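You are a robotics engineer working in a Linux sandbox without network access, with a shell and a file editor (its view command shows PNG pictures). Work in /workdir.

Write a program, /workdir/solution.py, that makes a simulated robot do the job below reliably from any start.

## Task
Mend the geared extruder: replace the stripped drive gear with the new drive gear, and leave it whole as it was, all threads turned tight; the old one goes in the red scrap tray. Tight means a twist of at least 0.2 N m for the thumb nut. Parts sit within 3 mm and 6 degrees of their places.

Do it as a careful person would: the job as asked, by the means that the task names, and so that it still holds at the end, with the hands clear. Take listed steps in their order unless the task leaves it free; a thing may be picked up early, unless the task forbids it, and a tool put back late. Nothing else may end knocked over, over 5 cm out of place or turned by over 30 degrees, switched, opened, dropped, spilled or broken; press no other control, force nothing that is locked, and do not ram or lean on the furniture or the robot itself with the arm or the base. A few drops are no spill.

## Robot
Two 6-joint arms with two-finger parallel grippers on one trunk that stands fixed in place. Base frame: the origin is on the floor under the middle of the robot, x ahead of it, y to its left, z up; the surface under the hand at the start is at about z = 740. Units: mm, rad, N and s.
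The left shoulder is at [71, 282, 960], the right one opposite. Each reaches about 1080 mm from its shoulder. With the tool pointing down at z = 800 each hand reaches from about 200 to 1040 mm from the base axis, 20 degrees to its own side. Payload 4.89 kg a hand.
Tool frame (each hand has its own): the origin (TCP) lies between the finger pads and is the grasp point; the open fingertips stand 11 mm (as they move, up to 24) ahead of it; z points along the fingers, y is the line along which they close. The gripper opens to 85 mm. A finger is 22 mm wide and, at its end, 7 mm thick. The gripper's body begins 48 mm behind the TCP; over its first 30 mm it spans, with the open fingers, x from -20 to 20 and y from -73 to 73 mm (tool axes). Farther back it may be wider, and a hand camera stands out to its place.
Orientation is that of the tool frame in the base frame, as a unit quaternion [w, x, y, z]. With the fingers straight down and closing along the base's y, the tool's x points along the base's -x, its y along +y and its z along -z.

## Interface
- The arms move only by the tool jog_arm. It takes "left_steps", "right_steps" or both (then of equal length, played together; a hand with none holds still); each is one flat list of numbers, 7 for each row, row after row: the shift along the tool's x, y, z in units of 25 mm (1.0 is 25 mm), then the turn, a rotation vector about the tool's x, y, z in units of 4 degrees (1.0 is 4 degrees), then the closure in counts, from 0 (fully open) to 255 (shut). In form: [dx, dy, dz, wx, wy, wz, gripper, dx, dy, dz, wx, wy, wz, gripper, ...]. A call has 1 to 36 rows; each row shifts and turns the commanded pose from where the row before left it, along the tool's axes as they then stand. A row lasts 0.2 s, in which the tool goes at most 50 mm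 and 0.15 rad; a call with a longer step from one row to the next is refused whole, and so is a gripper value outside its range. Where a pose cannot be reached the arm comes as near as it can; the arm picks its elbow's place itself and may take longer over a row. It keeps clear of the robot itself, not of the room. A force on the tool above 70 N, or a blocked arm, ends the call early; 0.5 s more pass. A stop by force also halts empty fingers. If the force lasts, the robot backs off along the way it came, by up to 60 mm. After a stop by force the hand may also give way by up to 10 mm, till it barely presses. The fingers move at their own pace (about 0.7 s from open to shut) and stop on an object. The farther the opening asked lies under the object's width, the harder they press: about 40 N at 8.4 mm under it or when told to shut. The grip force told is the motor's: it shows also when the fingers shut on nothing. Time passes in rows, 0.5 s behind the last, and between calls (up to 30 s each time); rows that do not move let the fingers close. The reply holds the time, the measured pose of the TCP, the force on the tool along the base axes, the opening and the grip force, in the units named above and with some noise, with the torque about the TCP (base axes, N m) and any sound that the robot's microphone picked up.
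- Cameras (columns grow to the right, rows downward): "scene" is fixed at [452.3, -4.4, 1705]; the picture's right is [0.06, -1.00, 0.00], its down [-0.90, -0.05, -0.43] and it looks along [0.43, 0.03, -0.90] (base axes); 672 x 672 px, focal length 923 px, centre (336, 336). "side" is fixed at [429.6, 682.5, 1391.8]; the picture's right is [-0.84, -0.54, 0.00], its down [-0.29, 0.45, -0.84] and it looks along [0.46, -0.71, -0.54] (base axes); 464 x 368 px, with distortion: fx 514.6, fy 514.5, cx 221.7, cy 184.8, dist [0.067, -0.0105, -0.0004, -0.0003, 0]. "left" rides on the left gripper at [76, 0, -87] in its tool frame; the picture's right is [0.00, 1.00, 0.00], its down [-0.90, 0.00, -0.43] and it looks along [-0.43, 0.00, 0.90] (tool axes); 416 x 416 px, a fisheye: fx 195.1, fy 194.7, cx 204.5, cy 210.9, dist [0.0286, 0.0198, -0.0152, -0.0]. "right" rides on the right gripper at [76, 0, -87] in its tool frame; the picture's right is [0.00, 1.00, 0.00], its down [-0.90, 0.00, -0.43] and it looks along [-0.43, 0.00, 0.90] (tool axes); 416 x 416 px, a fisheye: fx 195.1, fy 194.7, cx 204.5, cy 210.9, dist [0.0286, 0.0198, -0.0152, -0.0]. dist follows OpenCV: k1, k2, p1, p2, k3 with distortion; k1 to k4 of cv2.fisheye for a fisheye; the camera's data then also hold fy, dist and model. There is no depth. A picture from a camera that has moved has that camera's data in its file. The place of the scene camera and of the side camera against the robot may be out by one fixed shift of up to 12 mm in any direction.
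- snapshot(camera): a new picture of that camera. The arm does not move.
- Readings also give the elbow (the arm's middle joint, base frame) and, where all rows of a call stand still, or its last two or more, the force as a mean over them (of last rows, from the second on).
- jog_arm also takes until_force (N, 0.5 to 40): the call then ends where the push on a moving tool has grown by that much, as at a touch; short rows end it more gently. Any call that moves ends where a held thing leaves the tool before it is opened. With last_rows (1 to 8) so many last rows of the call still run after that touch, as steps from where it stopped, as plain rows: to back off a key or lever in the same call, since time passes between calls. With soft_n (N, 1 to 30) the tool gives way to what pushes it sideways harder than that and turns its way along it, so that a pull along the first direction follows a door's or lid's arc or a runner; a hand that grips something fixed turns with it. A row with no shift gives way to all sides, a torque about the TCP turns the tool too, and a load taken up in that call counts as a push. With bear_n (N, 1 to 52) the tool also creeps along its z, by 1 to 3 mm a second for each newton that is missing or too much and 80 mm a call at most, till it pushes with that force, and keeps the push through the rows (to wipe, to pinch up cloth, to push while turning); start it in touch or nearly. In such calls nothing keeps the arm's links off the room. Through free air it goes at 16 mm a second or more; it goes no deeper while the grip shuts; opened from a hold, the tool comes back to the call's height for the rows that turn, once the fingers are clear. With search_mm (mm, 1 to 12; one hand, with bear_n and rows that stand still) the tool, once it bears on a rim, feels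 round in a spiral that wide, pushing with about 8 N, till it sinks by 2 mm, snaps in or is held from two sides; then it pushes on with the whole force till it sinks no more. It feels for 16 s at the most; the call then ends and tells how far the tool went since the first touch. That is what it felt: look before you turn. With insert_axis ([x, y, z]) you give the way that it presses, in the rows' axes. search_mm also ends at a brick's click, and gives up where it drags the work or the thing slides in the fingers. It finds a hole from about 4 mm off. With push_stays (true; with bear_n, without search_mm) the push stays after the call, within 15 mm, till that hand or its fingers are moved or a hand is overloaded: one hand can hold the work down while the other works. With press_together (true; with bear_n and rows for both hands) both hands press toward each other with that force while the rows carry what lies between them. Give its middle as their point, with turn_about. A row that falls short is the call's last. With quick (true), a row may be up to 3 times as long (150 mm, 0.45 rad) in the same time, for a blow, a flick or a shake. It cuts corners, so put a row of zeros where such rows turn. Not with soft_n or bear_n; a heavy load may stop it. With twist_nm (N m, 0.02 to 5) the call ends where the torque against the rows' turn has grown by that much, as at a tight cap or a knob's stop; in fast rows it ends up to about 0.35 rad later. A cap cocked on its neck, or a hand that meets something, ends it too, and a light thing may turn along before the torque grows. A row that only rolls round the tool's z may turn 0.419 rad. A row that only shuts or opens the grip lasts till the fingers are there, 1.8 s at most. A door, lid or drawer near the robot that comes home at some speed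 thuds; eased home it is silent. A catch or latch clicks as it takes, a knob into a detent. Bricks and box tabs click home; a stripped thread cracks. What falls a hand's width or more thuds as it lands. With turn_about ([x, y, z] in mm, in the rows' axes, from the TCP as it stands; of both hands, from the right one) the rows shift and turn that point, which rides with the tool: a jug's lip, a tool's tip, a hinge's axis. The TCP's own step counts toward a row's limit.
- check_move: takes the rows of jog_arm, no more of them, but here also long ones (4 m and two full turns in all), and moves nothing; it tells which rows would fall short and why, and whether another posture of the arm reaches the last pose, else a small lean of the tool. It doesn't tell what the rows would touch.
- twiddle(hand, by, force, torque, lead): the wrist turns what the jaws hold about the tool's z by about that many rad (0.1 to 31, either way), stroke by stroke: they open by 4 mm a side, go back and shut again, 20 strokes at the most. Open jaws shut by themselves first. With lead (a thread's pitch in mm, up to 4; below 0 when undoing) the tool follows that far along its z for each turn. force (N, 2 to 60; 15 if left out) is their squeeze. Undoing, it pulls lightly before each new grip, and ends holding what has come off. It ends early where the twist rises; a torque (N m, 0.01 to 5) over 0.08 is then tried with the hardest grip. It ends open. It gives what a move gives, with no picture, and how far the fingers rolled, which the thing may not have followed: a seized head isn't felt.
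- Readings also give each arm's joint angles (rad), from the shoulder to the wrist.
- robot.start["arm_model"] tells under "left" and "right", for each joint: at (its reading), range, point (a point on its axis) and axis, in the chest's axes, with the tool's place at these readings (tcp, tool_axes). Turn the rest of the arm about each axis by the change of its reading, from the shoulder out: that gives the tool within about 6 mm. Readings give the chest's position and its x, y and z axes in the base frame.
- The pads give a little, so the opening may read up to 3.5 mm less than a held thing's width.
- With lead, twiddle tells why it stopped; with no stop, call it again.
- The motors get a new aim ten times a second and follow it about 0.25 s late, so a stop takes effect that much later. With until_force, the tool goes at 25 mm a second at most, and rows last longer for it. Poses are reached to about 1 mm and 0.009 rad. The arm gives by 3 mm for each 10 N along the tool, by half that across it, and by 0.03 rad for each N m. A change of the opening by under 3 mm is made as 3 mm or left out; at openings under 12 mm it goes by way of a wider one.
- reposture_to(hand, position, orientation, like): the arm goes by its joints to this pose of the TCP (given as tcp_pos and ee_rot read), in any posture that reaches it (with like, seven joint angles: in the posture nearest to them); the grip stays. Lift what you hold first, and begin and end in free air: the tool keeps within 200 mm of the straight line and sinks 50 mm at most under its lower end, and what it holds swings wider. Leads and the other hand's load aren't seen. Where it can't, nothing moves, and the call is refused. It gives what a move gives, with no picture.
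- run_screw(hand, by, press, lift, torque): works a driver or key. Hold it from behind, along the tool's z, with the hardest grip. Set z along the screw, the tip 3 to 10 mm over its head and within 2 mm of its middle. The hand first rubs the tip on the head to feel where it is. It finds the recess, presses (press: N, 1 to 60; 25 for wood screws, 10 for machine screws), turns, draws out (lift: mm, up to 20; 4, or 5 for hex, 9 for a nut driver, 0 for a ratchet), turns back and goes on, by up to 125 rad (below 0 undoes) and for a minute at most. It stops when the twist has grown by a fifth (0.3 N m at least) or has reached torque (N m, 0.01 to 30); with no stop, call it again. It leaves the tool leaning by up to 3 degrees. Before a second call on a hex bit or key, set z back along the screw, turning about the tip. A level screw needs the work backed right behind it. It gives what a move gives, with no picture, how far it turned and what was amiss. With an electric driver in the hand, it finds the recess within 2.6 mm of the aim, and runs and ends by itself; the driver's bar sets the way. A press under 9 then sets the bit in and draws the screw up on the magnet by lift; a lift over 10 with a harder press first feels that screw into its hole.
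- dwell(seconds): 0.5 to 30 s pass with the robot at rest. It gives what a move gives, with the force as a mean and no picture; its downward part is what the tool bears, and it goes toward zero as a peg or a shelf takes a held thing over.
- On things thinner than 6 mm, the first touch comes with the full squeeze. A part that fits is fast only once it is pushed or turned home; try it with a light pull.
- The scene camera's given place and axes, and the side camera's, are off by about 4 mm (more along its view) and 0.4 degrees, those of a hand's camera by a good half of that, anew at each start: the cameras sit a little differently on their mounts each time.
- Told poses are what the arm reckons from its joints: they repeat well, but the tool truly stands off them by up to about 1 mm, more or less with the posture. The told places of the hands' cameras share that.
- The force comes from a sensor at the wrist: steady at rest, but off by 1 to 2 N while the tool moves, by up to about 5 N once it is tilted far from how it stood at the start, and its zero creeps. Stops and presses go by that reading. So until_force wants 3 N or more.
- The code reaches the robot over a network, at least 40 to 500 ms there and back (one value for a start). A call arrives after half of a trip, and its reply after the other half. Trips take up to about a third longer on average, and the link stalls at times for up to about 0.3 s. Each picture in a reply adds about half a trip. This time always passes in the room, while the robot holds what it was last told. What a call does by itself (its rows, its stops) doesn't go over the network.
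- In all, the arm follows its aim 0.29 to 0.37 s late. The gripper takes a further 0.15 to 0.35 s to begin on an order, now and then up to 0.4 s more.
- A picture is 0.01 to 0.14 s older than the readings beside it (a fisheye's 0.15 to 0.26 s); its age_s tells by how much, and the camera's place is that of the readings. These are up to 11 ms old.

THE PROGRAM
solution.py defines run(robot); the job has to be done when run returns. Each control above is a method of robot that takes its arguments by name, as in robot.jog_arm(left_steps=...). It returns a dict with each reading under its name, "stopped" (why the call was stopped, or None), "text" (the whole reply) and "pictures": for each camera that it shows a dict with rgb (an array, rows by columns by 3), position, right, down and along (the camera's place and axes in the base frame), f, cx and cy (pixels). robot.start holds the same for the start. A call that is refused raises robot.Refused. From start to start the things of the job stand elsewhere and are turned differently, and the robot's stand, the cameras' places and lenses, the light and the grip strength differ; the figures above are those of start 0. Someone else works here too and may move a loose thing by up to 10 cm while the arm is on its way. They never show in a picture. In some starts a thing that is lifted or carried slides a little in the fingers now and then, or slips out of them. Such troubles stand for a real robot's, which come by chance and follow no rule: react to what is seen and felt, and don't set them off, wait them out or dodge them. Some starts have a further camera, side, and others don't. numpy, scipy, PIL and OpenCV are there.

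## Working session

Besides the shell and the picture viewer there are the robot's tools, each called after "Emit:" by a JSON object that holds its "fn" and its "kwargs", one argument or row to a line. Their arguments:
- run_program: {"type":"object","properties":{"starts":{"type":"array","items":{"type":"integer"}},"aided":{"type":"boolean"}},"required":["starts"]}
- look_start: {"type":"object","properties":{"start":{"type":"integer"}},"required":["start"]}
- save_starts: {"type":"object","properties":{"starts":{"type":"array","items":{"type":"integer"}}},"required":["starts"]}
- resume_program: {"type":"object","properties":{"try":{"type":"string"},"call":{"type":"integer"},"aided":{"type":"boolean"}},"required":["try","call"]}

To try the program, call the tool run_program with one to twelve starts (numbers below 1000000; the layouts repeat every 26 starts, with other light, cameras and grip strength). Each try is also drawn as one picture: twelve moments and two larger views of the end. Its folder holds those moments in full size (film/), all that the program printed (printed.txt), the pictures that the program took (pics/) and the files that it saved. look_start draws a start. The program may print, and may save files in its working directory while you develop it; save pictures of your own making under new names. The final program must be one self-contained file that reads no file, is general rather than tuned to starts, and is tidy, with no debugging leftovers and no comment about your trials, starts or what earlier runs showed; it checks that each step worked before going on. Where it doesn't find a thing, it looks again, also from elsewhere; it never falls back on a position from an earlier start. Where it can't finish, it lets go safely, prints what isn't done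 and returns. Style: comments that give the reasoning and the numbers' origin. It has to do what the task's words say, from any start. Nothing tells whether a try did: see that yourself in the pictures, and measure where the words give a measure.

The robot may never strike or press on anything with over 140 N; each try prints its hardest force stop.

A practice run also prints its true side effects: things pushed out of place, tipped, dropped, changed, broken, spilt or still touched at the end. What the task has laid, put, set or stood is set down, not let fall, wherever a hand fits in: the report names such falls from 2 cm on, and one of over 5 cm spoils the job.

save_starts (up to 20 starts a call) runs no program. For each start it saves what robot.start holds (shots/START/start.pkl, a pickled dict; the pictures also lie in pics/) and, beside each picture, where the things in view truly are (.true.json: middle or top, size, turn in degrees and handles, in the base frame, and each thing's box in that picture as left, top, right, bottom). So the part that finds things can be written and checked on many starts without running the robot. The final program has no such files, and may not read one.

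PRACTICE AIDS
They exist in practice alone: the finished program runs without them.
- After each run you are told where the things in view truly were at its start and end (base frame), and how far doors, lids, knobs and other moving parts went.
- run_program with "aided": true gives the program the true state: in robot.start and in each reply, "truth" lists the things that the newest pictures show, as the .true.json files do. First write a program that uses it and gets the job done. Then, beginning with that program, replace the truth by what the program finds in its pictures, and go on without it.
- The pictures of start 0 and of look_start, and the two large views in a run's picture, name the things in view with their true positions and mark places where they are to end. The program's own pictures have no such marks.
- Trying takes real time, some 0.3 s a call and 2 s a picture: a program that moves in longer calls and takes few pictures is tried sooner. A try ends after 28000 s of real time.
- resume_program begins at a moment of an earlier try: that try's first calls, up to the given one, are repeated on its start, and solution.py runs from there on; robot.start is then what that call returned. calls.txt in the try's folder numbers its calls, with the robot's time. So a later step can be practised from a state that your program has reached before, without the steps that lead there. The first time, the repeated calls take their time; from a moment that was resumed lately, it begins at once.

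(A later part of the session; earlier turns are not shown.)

Emit:
{"fn": "run_program", "kwargs": {
  "starts": [70,71,73,75,78,80,81,84,85,86,88,90],
  "aided": false
}}

```text
start 70: the program ran to its end; ended at 750 s after 306 calls; force stops 0; side effects: none; picture: runs/015_start70/film.png
truly, at the start (base frame, mm): extruder body middle [747.0, 229.0, 791.0], turned -92.0 degrees; motor pinion middle [750.0, 263.0, 800.0], turned -92.0 degrees; new drive gear middle [724.0, -169.0, 753.0], turned 84.0 degrees; gear guard middle [749.0, 229.0, 823.0], turned -92.0 degrees; thumb nut middle [751.0, 287.0, 834.0], turned -92.0 degrees; thumb nut middle [747.0, 171.0, 834.0], turned -92.0 degrees; feed knob middle [749.0, 229.0, 839.0], turned -92.0 degrees; stripped drive gear middle [749.0, 229.0, 803.0], turned -84.0 degrees; red scrap tray top [785.0, -3.0, 744.0], turned -85.0 degrees; scrap tray middle [785.0, -3.0, 754.0], turned -85.0 degrees
truly, at the end (base frame, mm): extruder body middle [748.0, 229.0, 791.0], turned -91.0 degrees; motor pinion middle [751.0, 263.0, 800.0], turned -91.0 degrees; new drive gear middle [751.0, 229.0, 803.0], turned 172.0 degrees; gear guard middle [751.0, 230.0, 823.0], turned -91.0 degrees; thumb nut middle [752.0, 287.0, 834.0], turned -47.0 degrees; thumb nut middle [750.0, 171.0, 834.0], turned -100.0 degrees; feed knob middle [751.0, 229.0, 839.0], turned -102.0 degrees; stripped drive gear middle [786.0, -3.0, 757.0], turned -172.0 degrees; red scrap tray top [785.0, -3.0, 744.0], turned -85.0 degrees
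The new gear is in, the extruder is whole and in its place, and the old gear is in the tray.

start 71: the program ran to its end; ended at 738 s after 307 calls; force stops 0; side effects: none; picture: runs/015_start71/film.png
truly, at the start (base frame, mm): extruder body middle [846.0, 20.0, 791.0], turned -90.0 degrees; motor pinion middle [848.0, 54.0, 800.0], turned -90.0 degrees; new drive gear middle [748.0, 0.0, 753.0], turned 170.0 degrees; gear guard middle [848.0, 20.0, 823.0], turned -90.0 degrees; thumb nut middle [848.0, 78.0, 834.0], turned -90.0 degrees; thumb nut middle [848.0, -38.0, 834.0], turned -90.0 degrees; feed knob middle [848.0, 20.0, 839.0], turned -90.0 degrees; stripped drive gear middle [848.0, 20.0, 803.0], turned -83.0 degrees; red scrap tray top [884.0, -240.0, 744.0], turned -90.0 degrees; scrap tray middle [884.0, -240.0, 754.0], turned -90.0 degrees
truly, at the end (base frame, mm): extruder body middle [848.0, 19.0, 791.0], turned -90.0 degrees; motor pinion middle [851.0, 53.0, 800.0], turned -86.0 degrees; new drive gear middle [851.0, 19.0, 803.0], turned -101.0 degrees; gear guard middle [851.0, 19.0, 823.0], turned -90.0 degrees; thumb nut middle [851.0, 77.0, 834.0], turned -53.0 degrees; thumb nut middle [850.0, -39.0, 834.0], turned -97.0 degrees; feed knob middle [851.0, 19.0, 839.0], turned -90.0 degrees; stripped drive gear middle [885.0, -239.0, 757.0], turned -172.0 degrees; red scrap tray top [884.0, -240.0, 744.0], turned -90.0 degrees; scrap tray middle [884.0, -240.0, 754.0], turned -90.0 degrees
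The new gear is in, the extruder is whole and in its place, and the old gear is in the tray.

start 73: the program ran to its end; ended at 967 s after 394 calls; force stops 0; side effects: none; picture: runs/015_start73/film.png
truly, at the start (base frame, mm): extruder body middle [740.0, -16.0, 791.0], turned -157.0 degrees; motor pinion middle [772.0, -5.0, 800.0], turned -157.0 degrees; new drive gear middle [929.0, 72.0, 753.0], turned -170.0 degrees; gear guard middle [741.0, -18.0, 823.0], turned -157.0 degrees; thumb nut middle [794.0, 4.0, 834.0], turned -157.0 degrees; thumb nut middle [687.0, -41.0, 834.0], turned -157.0 degrees; feed knob middle [741.0, -18.0, 839.0], turned -157.0 degrees; stripped drive gear middle [741.0, -18.0, 803.0], turned -150.0 degrees; red scrap tray top [903.0, -209.0, 744.0], turned -89.0 degrees; scrap tray middle [903.0, -209.0, 754.0], turned -89.0 degrees
truly, at the end (base frame, mm): extruder body middle [739.0, -17.0, 791.0], turned -157.0 degrees; motor pinion middle [771.0, -6.0, 800.0], turned -157.0 degrees; new drive gear middle [740.0, -19.0, 803.0], turned -135.0 degrees; gear guard middle [741.0, -19.0, 823.0], turned -158.0 degrees; thumb nut middle [794.0, 3.0, 834.0], turned -118.0 degrees; thumb nut middle [687.0, -41.0, 834.0], turned -165.0 degrees; feed knob middle [740.0, -19.0, 839.0], turned -158.0 degrees; stripped drive gear middle [902.0, -209.0, 757.0], turned -171.0 degrees; red scrap tray top [903.0, -209.0, 744.0], turned -89.0 degrees; scrap tray middle [903.0, -209.0, 754.0], turned -89.0 degrees
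Trying to fit the new gear: the new drive gear has slipped out of the fingers.
Trying to fit the new gear: the new drive gear has slid in the fingers.
Trying to fit the guard: the gear guard has slipped out of the fingers.
The new gear is in, the extruder is whole and in its place, and the old gear is in the tray.

start 75: the program ran to its end; ended at 794 s after 320 calls; force stops 0; side effects: none; picture: runs/015_start75/film.png
truly, at the start (base frame, mm): extruder body middle [859.0, 78.0, 791.0], turned -100.0 degrees; motor pinion middle [868.0, 111.0, 800.0], turned -100.0 degrees; new drive gear middle [880.0, -131.0, 753.0], turned -47.0 degrees; gear guard middle [862.0, 78.0, 823.0], turned -100.0 degrees; thumb nut middle [872.0, 135.0, 834.0], turned -100.0 degrees; thumb nut middle [852.0, 21.0, 834.0], turned -100.0 degrees; feed knob middle [862.0, 78.0, 839.0], turned -100.0 degrees; stripped drive gear middle [862.0, 78.0, 803.0], turned -93.0 degrees; red scrap tray top [738.0, -159.0, 744.0], turned 22.0 degrees; scrap tray middle [738.0, -159.0, 754.0], turned 22.0 degrees
truly, at the end (base frame, mm): extruder body middle [857.0, 77.0, 791.0], turned -100.0 degrees; motor pinion middle [865.0, 110.0, 800.0], turned -110.0 degrees; new drive gear middle [860.0, 77.0, 803.0], turned 34.0 degrees; gear guard middle [860.0, 78.0, 823.0], turned -100.0 degrees; thumb nut middle [869.0, 134.0, 834.0], turned -17.0 degrees; thumb nut middle [850.0, 20.0, 834.0], turned -102.0 degrees; feed knob middle [860.0, 77.0, 839.0], turned -100.0 degrees; stripped drive gear middle [736.0, -156.0, 757.0], turned -172.0 degrees; red scrap tray top [738.0, -159.0, 744.0], turned 22.0 degrees; scrap tray middle [738.0, -159.0, 754.0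], turned 22.0 degrees
The new gear is in, the extruder is whole and in its place, and the old gear is in the tray.

start 78: the program ran to its end; ended at 867 s after 342 calls; force stops 0; side effects: none; picture: runs/015_start78/film.png
truly, at the start (base frame, mm): extruder body middle [929.0, 180.0, 791.0], turned -89.0 degrees; motor pinion middle [931.0, 214.0, 800.0], turned -89.0 degrees; new drive gear middle [836.0, 87.0, 753.0], turned 151.0 degrees; gear guard middle [932.0, 180.0, 823.0], turned -89.0 degrees; thumb nut middle [931.0, 238.0, 834.0], turned -89.0 degrees; thumb nut middle [933.0, 122.0, 834.0], turned -89.0 degrees; feed knob middle [932.0, 180.0, 839.0], turned -89.0 degrees; stripped drive gear middle [932.0, 180.0, 803.0], turned -82.0 degrees; red scrap tray top [742.0, -95.0, 744.0], turned -40.0 degrees; scrap tray middle [742.0, -95.0, 754.0], turned -40.0 degrees
truly, at the end (base frame, mm): extruder body middle [928.0, 181.0, 791.0], turned -89.0 degrees; motor pinion middle [929.0, 215.0, 800.0], turned -125.0 degrees; new drive gear middle [930.0, 181.0, 803.0], turned -113.0 degrees; gear guard middle [931.0, 181.0, 823.0], turned -89.0 degrees; thumb nut middle [929.0, 239.0, 834.0], turned -48.0 degrees; thumb nut middle [931.0, 123.0, 834.0], turned -93.0 degrees; feed knob middle [930.0, 181.0, 839.0], turned -89.0 degrees; stripped drive gear middle [740.0, -95.0, 757.0], turned -166.0 degrees; red scrap tray top [742.0, -95.0, 744.0], turned -40.0 degrees; scrap tray middle [742.0, -95.0, 754.0], turned -40.0 degrees
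Trying to lift off the guard: the gear guard has slipped out of the fingers.
The new gear is in, the extruder is whole and in its place, and the old gear is in the tray.

start 80: the program ran to its end; ended at 831 s after 318 calls; force stops 0; side effects: none; picture: runs/015_start80/film.png
truly, at the start (base frame, mm): extruder body middle [738.0, 126.0, 791.0], turned -69.0 degrees; motor pinion middle [728.0, 159.0, 800.0], turned -69.0 degrees; new drive gear middle [891.0, -25.0, 753.0], turned 115.0 degrees; gear guard middle [740.0, 127.0, 823.0], turned -69.0 degrees; thumb nut middle [719.0, 181.0, 834.0], turned -69.0 degrees; thumb nut middle [761.0, 73.0, 834.0], turned -69.0 degrees; feed knob middle [740.0, 127.0, 839.0], turned -69.0 degrees; stripped drive gear middle [740.0, 127.0, 803.0], turned -61.0 degrees; red scrap tray top [884.0, -240.0, 744.0], turned -90.0 degrees; scrap tray middle [884.0, -240.0, 754.0], turned -90.0 degrees
truly, at the end (base frame, mm): extruder body middle [739.0, 126.0, 791.0], turned -69.0 degrees; motor pinion middle [730.0, 158.0, 800.0], turned -69.0 degrees; new drive gear middle [742.0, 127.0, 803.0], turned -137.0 degrees; gear guard middle [742.0, 127.0, 823.0], turned -69.0 degrees; thumb nut middle [721.0, 181.0, 834.0], turned -16.0 degrees; thumb nut middle [762.0, 72.0, 834.0], turned -77.0 degrees; feed knob middle [742.0, 126.0, 839.0], turned -85.0 degrees; stripped drive gear middle [884.0, -241.0, 757.0], turned -172.0 degrees; red scrap tray top [884.0, -240.0, 744.0], turned -90.0 degrees; scrap tray middle [884.0, -240.0, 754.0], turned -90.0 degrees
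The new gear is in, the extruder is whole and in its place, and the old gear is in the tray.

start 81: the program ran to its end; ended at 798 s after 329 calls; force stops 0; side effects: none; picture: runs/015_start81/film.png
truly, at the start (base frame, mm): extruder body middle [763.0, 143.0, 791.0], turned -160.0 degrees; motor pinion middle [796.0, 153.0, 800.0], turned -160.0 degrees; new drive gear middle [953.0, -41.0, 753.0], turned -15.0 degrees; gear guard middle [764.0, 141.0, 823.0], turned -160.0 degrees; thumb nut middle [819.0, 161.0, 834.0], turned -160.0 degrees; thumb nut middle [710.0, 121.0, 834.0], turned -160.0 degrees; feed knob middle [764.0, 141.0, 839.0], turned -160.0 degrees; stripped drive gear middle [764.0, 141.0, 803.0], turned -152.0 degrees; red scrap tray top [884.0, -240.0, 744.0], turned -90.0 degrees; scrap tray middle [884.0, -240.0, 754.0], turned -90.0 degrees
truly, at the end (base frame, mm): extruder body middle [763.0, 144.0, 791.0], turned -160.0 degrees; motor pinion middle [796.0, 154.0, 800.0], turned -161.0 degrees; new drive gear middle [764.0, 142.0, 803.0], turned -1.0 degrees; gear guard middle [764.0, 142.0, 823.0], turned -160.0 degrees; thumb nut middle [818.0, 162.0, 834.0], turned -119.0 degrees; thumb nut middle [709.0, 122.0, 834.0], turned -168.0 degrees; feed knob middle [764.0, 142.0, 839.0], turned -106.0 degrees; stripped drive gear middle [884.0, -242.0, 757.0], turned -171.0 degrees; red scrap tray top [884.0, -240.0, 744.0], turned -90.0 degrees; scrap tray middle [884.0, -240.0, 754.0], turned -90.0 degrees
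The new gear is in, the extruder is whole and in its place, and the old gear is in the tray.

start 84: the program ran to its end; ended at 754 s after 309 calls; force stops 0; side effects: none; picture: runs/015_start84/film.png
truly, at the start (base frame, mm): extruder body middle [883.0, 166.0, 791.0], turned -141.0 degrees; motor pinion middle [911.0, 186.0, 800.0], turned -141.0 degrees; new drive gear middle [837.0, 16.0, 753.0], turned -10.0 degrees; gear guard middle [884.0, 164.0, 823.0], turned -141.0 degrees; thumb nut middle [929.0, 201.0, 834.0], turned -141.0 degrees; thumb nut middle [839.0, 128.0, 834.0], turned -141.0 degrees; feed knob middle [884.0, 164.0, 839.0], turned -141.0 degrees; stripped drive gear middle [884.0, 164.0, 803.0], turned -133.0 degrees; red scrap tray top [884.0, -190.0, 744.0], turned -90.0 degrees; scrap tray middle [884.0, -190.0, 754.0], turned -90.0 degrees
truly, at the end (base frame, mm): extruder body middle [882.0, 167.0, 791.0], turned -141.0 degrees; motor pinion middle [910.0, 187.0, 800.0], turned -137.0 degrees; new drive gear middle [884.0, 166.0, 803.0], turned 28.0 degrees; gear guard middle [885.0, 165.0, 823.0], turned -141.0 degrees; thumb nut middle [929.0, 202.0, 834.0], turned -97.0 degrees; thumb nut middle [839.0, 129.0, 834.0], turned -147.0 degrees; feed knob middle [884.0, 165.0, 839.0], turned -141.0 degrees; stripped drive gear middle [884.0, -192.0, 757.0], turned -172.0 degrees; red scrap tray top [884.0, -190.0, 744.0], turned -90.0 degrees; scrap tray middle [884.0, -190.0, 754.0], turned -90.0 degrees
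The new gear is in, the extruder is whole and in its place, and the old gear is in the tray.

start 85: the program ran to its end; ended at 779 s after 325 calls; force stops 0; side effects: none; picture: runs/015_start85/film.png
truly, at the start (base frame, mm): extruder body middle [724.0, 101.0, 791.0], turned -171.0 degrees; motor pinion middle [758.0, 104.0, 800.0], turned -171.0 degrees; new drive gear middle [862.0, 77.0, 753.0], turned -64.0 degrees; gear guard middle [725.0, 98.0, 823.0], turned -171.0 degrees; thumb nut middle [782.0, 107.0, 834.0], turned -171.0 degrees; thumb nut middle [667.0, 90.0, 834.0], turned -171.0 degrees; feed knob middle [725.0, 98.0, 839.0], turned -171.0 degrees; stripped drive gear middle [725.0, 98.0, 803.0], turned -164.0 degrees; red scrap tray top [843.0, -132.0, 744.0], turned 4.0 degrees; scrap tray middle [843.0, -132.0, 754.0], turned 4.0 degrees
truly, at the end (base frame, mm): extruder body middle [719.0, 101.0, 791.0], turned -171.0 degrees; motor pinion middle [753.0, 104.0, 800.0], turned -171.0 degrees; new drive gear middle [720.0, 99.0, 803.0], turned -57.0 degrees; gear guard middle [719.0, 99.0, 823.0], turned -171.0 degrees; thumb nut middle [777.0, 108.0, 834.0], turned -127.0 degrees; thumb nut middle [662.0, 89.0, 834.0], turned -175.0 degrees; feed knob middle [720.0, 99.0, 839.0], turned -171.0 degrees; stripped drive gear middle [842.0, -130.0, 757.0], turned -172.0 degrees; red scrap tray top [843.0, -132.0, 744.0], turned 4.0 degrees; scrap tray middle [843.0, -132.0, 754.0], turned 4.0 degrees
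The new gear is in, the extruder is whole and in its place, and the old gear is in the tray.

start 86: the program ran to its end; ended at 749 s after 314 calls; force stops 0; side effects: none; picture: runs/015_start86/film.png
truly, at the start (base frame, mm): extruder body middle [848.0, 99.0, 791.0], turned -101.0 degrees; motor pinion middle [858.0, 132.0, 800.0], turned -101.0 degrees; new drive gear middle [950.0, -57.0, 753.0], turned -17.0 degrees; gear guard middle [851.0, 99.0, 823.0], turned -101.0 degrees; thumb nut middle [862.0, 156.0, 834.0], turned -101.0 degrees; thumb nut middle [839.0, 42.0, 834.0], turned -101.0 degrees; feed knob middle [851.0, 99.0, 839.0], turned -101.0 degrees; stripped drive gear middle [851.0, 99.0, 803.0], turned -94.0 degrees; red scrap tray top [934.0, -190.0, 744.0], turned -90.0 degrees
truly, at the end (base frame, mm): extruder body middle [848.0, 99.0, 791.0], turned -102.0 degrees; motor pinion middle [858.0, 132.0, 800.0], turned -102.0 degrees; new drive gear middle [851.0, 99.0, 803.0], turned 56.0 degrees; gear guard middle [851.0, 99.0, 823.0], turned -102.0 degrees; thumb nut middle [863.0, 155.0, 834.0], turned -65.0 degrees; thumb nut middle [839.0, 42.0, 834.0], turned -107.0 degrees; feed knob middle [851.0, 98.0, 839.0], turned -101.0 degrees; stripped drive gear middle [933.0, -191.0, 757.0], turned -172.0 degrees; red scrap tray top [934.0, -190.0, 744.0], turned -90.0 degrees
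The new gear is in, the extruder is whole and in its place, and the old gear is in the tray.

start 88: the program ran to its end; ended at 930 s after 377 calls; force stops 0; side effects: none; picture: runs/015_start88/film.png
truly, at the start (base frame, mm): extruder body middle [830.0, 57.0, 791.0], turned -99.0 degrees; motor pinion middle [838.0, 90.0, 800.0], turned -99.0 degrees; new drive gear middle [733.0, -125.0, 753.0], turned 23.0 degrees; gear guard middle [832.0, 57.0, 823.0], turned -99.0 degrees; thumb nut middle [842.0, 114.0, 834.0], turned -99.0 degrees; thumb nut middle [823.0, 0.0, 834.0], turned -99.0 degrees; feed knob middle [832.0, 57.0, 839.0], turned -99.0 degrees; stripped drive gear middle [832.0, 57.0, 803.0], turned -92.0 degrees; red scrap tray top [884.0, -240.0, 744.0], turned -90.0 degrees
truly, at the end (base frame, mm): extruder body middle [829.0, 59.0, 791.0], turned -100.0 degrees; motor pinion middle [837.0, 92.0, 800.0], turned -100.0 degrees; new drive gear middle [831.0, 59.0, 803.0], turned 103.0 degrees; gear guard middle [831.0, 58.0, 823.0], turned -99.0 degrees; thumb nut middle [841.0, 115.0, 834.0], turned -57.0 degrees; thumb nut middle [821.0, 1.0, 834.0], turned -104.0 degrees; feed knob middle [831.0, 58.0, 839.0], turned -8.0 degrees; stripped drive gear middle [886.0, -240.0, 757.0], turned -171.0 degrees; red scrap tray top [884.0, -240.0, 744.0], turned -90.0 degrees; scrap tray middle [884.0, -240.0, 754.0], turned -90.0 degrees
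Trying to fit the guard: the fingers missed the gear guard.
The new gear is in, the extruder is whole and in its place, and the old gear is in the tray.

start 90: the program ran to its end; ended at 872 s after 335 calls; force stops 0; side effects: none; picture: runs/015_start90/film.png
truly, at the start (base frame, mm): extruder body middle [875.0, 40.0, 791.0], turned -127.0 degrees; motor pinion middle [897.0, 65.0, 800.0], turned -127.0 degrees; new drive gear middle [914.0, -203.0, 753.0], turned -1.0 degrees; gear guard middle [877.0, 38.0, 823.0], turned -127.0 degrees; thumb nut middle [912.0, 84.0, 834.0], turned -127.0 degrees; thumb nut middle [842.0, -8.0, 834.0], turned -127.0 degrees; feed knob middle [877.0, 38.0, 839.0], turned -127.0 degrees; stripped drive gear middle [877.0, 38.0, 803.0], turned -120.0 degrees; red scrap tray top [761.0, -196.0, 744.0], turned -27.0 degrees; scrap tray middle [761.0, -196.0, 754.0], turned -27.0 degrees
truly, at the end (base frame, mm): extruder body middle [875.0, 39.0, 791.0], turned -127.0 degrees; motor pinion middle [897.0, 64.0, 800.0], turned -145.0 degrees; new drive gear middle [877.0, 37.0, 803.0], turned 52.0 degrees; gear guard middle [877.0, 37.0, 823.0], turned -127.0 degrees; thumb nut middle [912.0, 84.0, 834.0], turned -90.0 degrees; thumb nut middle [842.0, -9.0, 834.0], turned -147.0 degrees; feed knob middle [877.0, 38.0, 839.0], turned -126.0 degrees; stripped drive gear middle [759.0, -196.0, 757.0], turned -171.0 degrees; red scrap tray top [761.0, -196.0, 744.0], turned -27.0 degrees; scrap tray middle [761.0, -196.0, 754.0], turned -27.0 degrees
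Trying to tighten the right nut: the thumb nut is not where it was.
The new gear is in, the extruder is whole and in its place, and the old gear is in the tray.
```

```bash
cd /workdir && ls runs | tail -14 && ls runs/015_start88 runs/015_start88/film && for s in 73 78 88 90 75 81; do echo "== $s"; cat runs/015_start$s/printed.txt; done; grep -n "knob" solution.py | head -60
```

```text
014_start66
014_start69
015_start70
015_start71
015_start73
015_start75
015_start78
015_start80
015_start81
015_start84
015_start85
015_start86
015_start88
015_start90
runs/015_start88:
calls.txt
film
film.png
pics
printed.txt
solution.py

runs/015_start88/film:
00_0s.png
01_36s.png
02_79s.png
03_120s.png
04_177s.png
05_255s.png
06_315s.png
07_417s.png
08_577s.png
09_712s.png
10_836s.png
11_930s.png
== 73
Trying to fit the new gear: the new drive gear has slipped out of the fingers.
Trying to fit the new gear: the new drive gear has slid in the fingers.
Trying to fit the guard: the gear guard has slipped out of the fingers.
The new gear is in, the extruder is whole and in its place, and the old gear is in the tray.
== 78
Trying to lift off the guard: the gear guard has slipped out of the fingers.
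The new gear is in, the extruder is whole and in its place, and the old gear is in the tray.
== 88
Trying to fit the guard: the fingers missed the gear guard.
The new gear is in, the extruder is whole and in its place, and the old gear is in the tray.
== 90
Trying to tighten the right nut: the thumb nut is not where it was.
The new gear is in, the extruder is whole and in its place, and the old gear is in the tray.
== 75
The new gear is in, the extruder is whole and in its place, and the old gear is in the tray.
== 81
The new gear is in, the extruder is whole and in its place, and the old gear is in the tray.
5:apart in the reverse order of its assembly sheet (knob, thumb nuts, guard,
145:KNOB = Kind("feed knob", "red", (15, 15), 18, circle(13.9, 15.5, wall=14.8), 30, 2.5)
303:    """The whole extruder shows as two nuts at the right distance with the knob midway."""
305:    knobs = [pose.p for _, pose in sightings(view, KNOB, BENCH + KNOB_SEAT)]
310:            misfit = abs(gap(a, b) - 2 * STUD_SPAN) + min((gap(middle, k) for k in knobs), default=99)
608:KNOB_RUN = 5.0                         # the knob's bore grips over about this length
667:        self.knob = Part(KNOB, self.left, Pose.flat(0, 0, KNOB_SEAT), SHAFT_TOP, 0.0)
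670:        self.parts = [self.extruder, self.tray, self.new_gear, self.old_gear, self.guard, self.knob,
729:        whole = None not in (self.knob.on_pin, self.left_nut.on_pin, self.right_nut.on_pin)
840:            if quality < 0.4:            # the nuts and the knob hide only a fifth of the outline
939:        hand.play(hand.rows_through([hand.aim.raised(-2)], 2))    # about 8 N against the knob's pull
1020:        if part is self.knob:
1028:            hand.feel(-25 * UP, force=12 if part is self.knob else 6)
1139:    def press_knob(self, hand):
1140:        """Press the knob home with the shut fingertips, which cannot slide as a grip would."""
1141:        tool = self.frame @ self.knob.seat @ Pose((KNOB.height + tip_length(0)) * UP, pointing(0))
1145:            raise Setback("the feed knob is not on the shaft")
1150:            raise Setback("the feed knob has not gone home")
1151:        self.knob.on_pin = 0.0
1272:        elif part is self.knob:
1273:            self.press_knob(hand)
1285:            ("pull off the knob", partial(self.remove, self.knob)),
1294:            ("press on the knob", partial(self.install, self.knob)),
```

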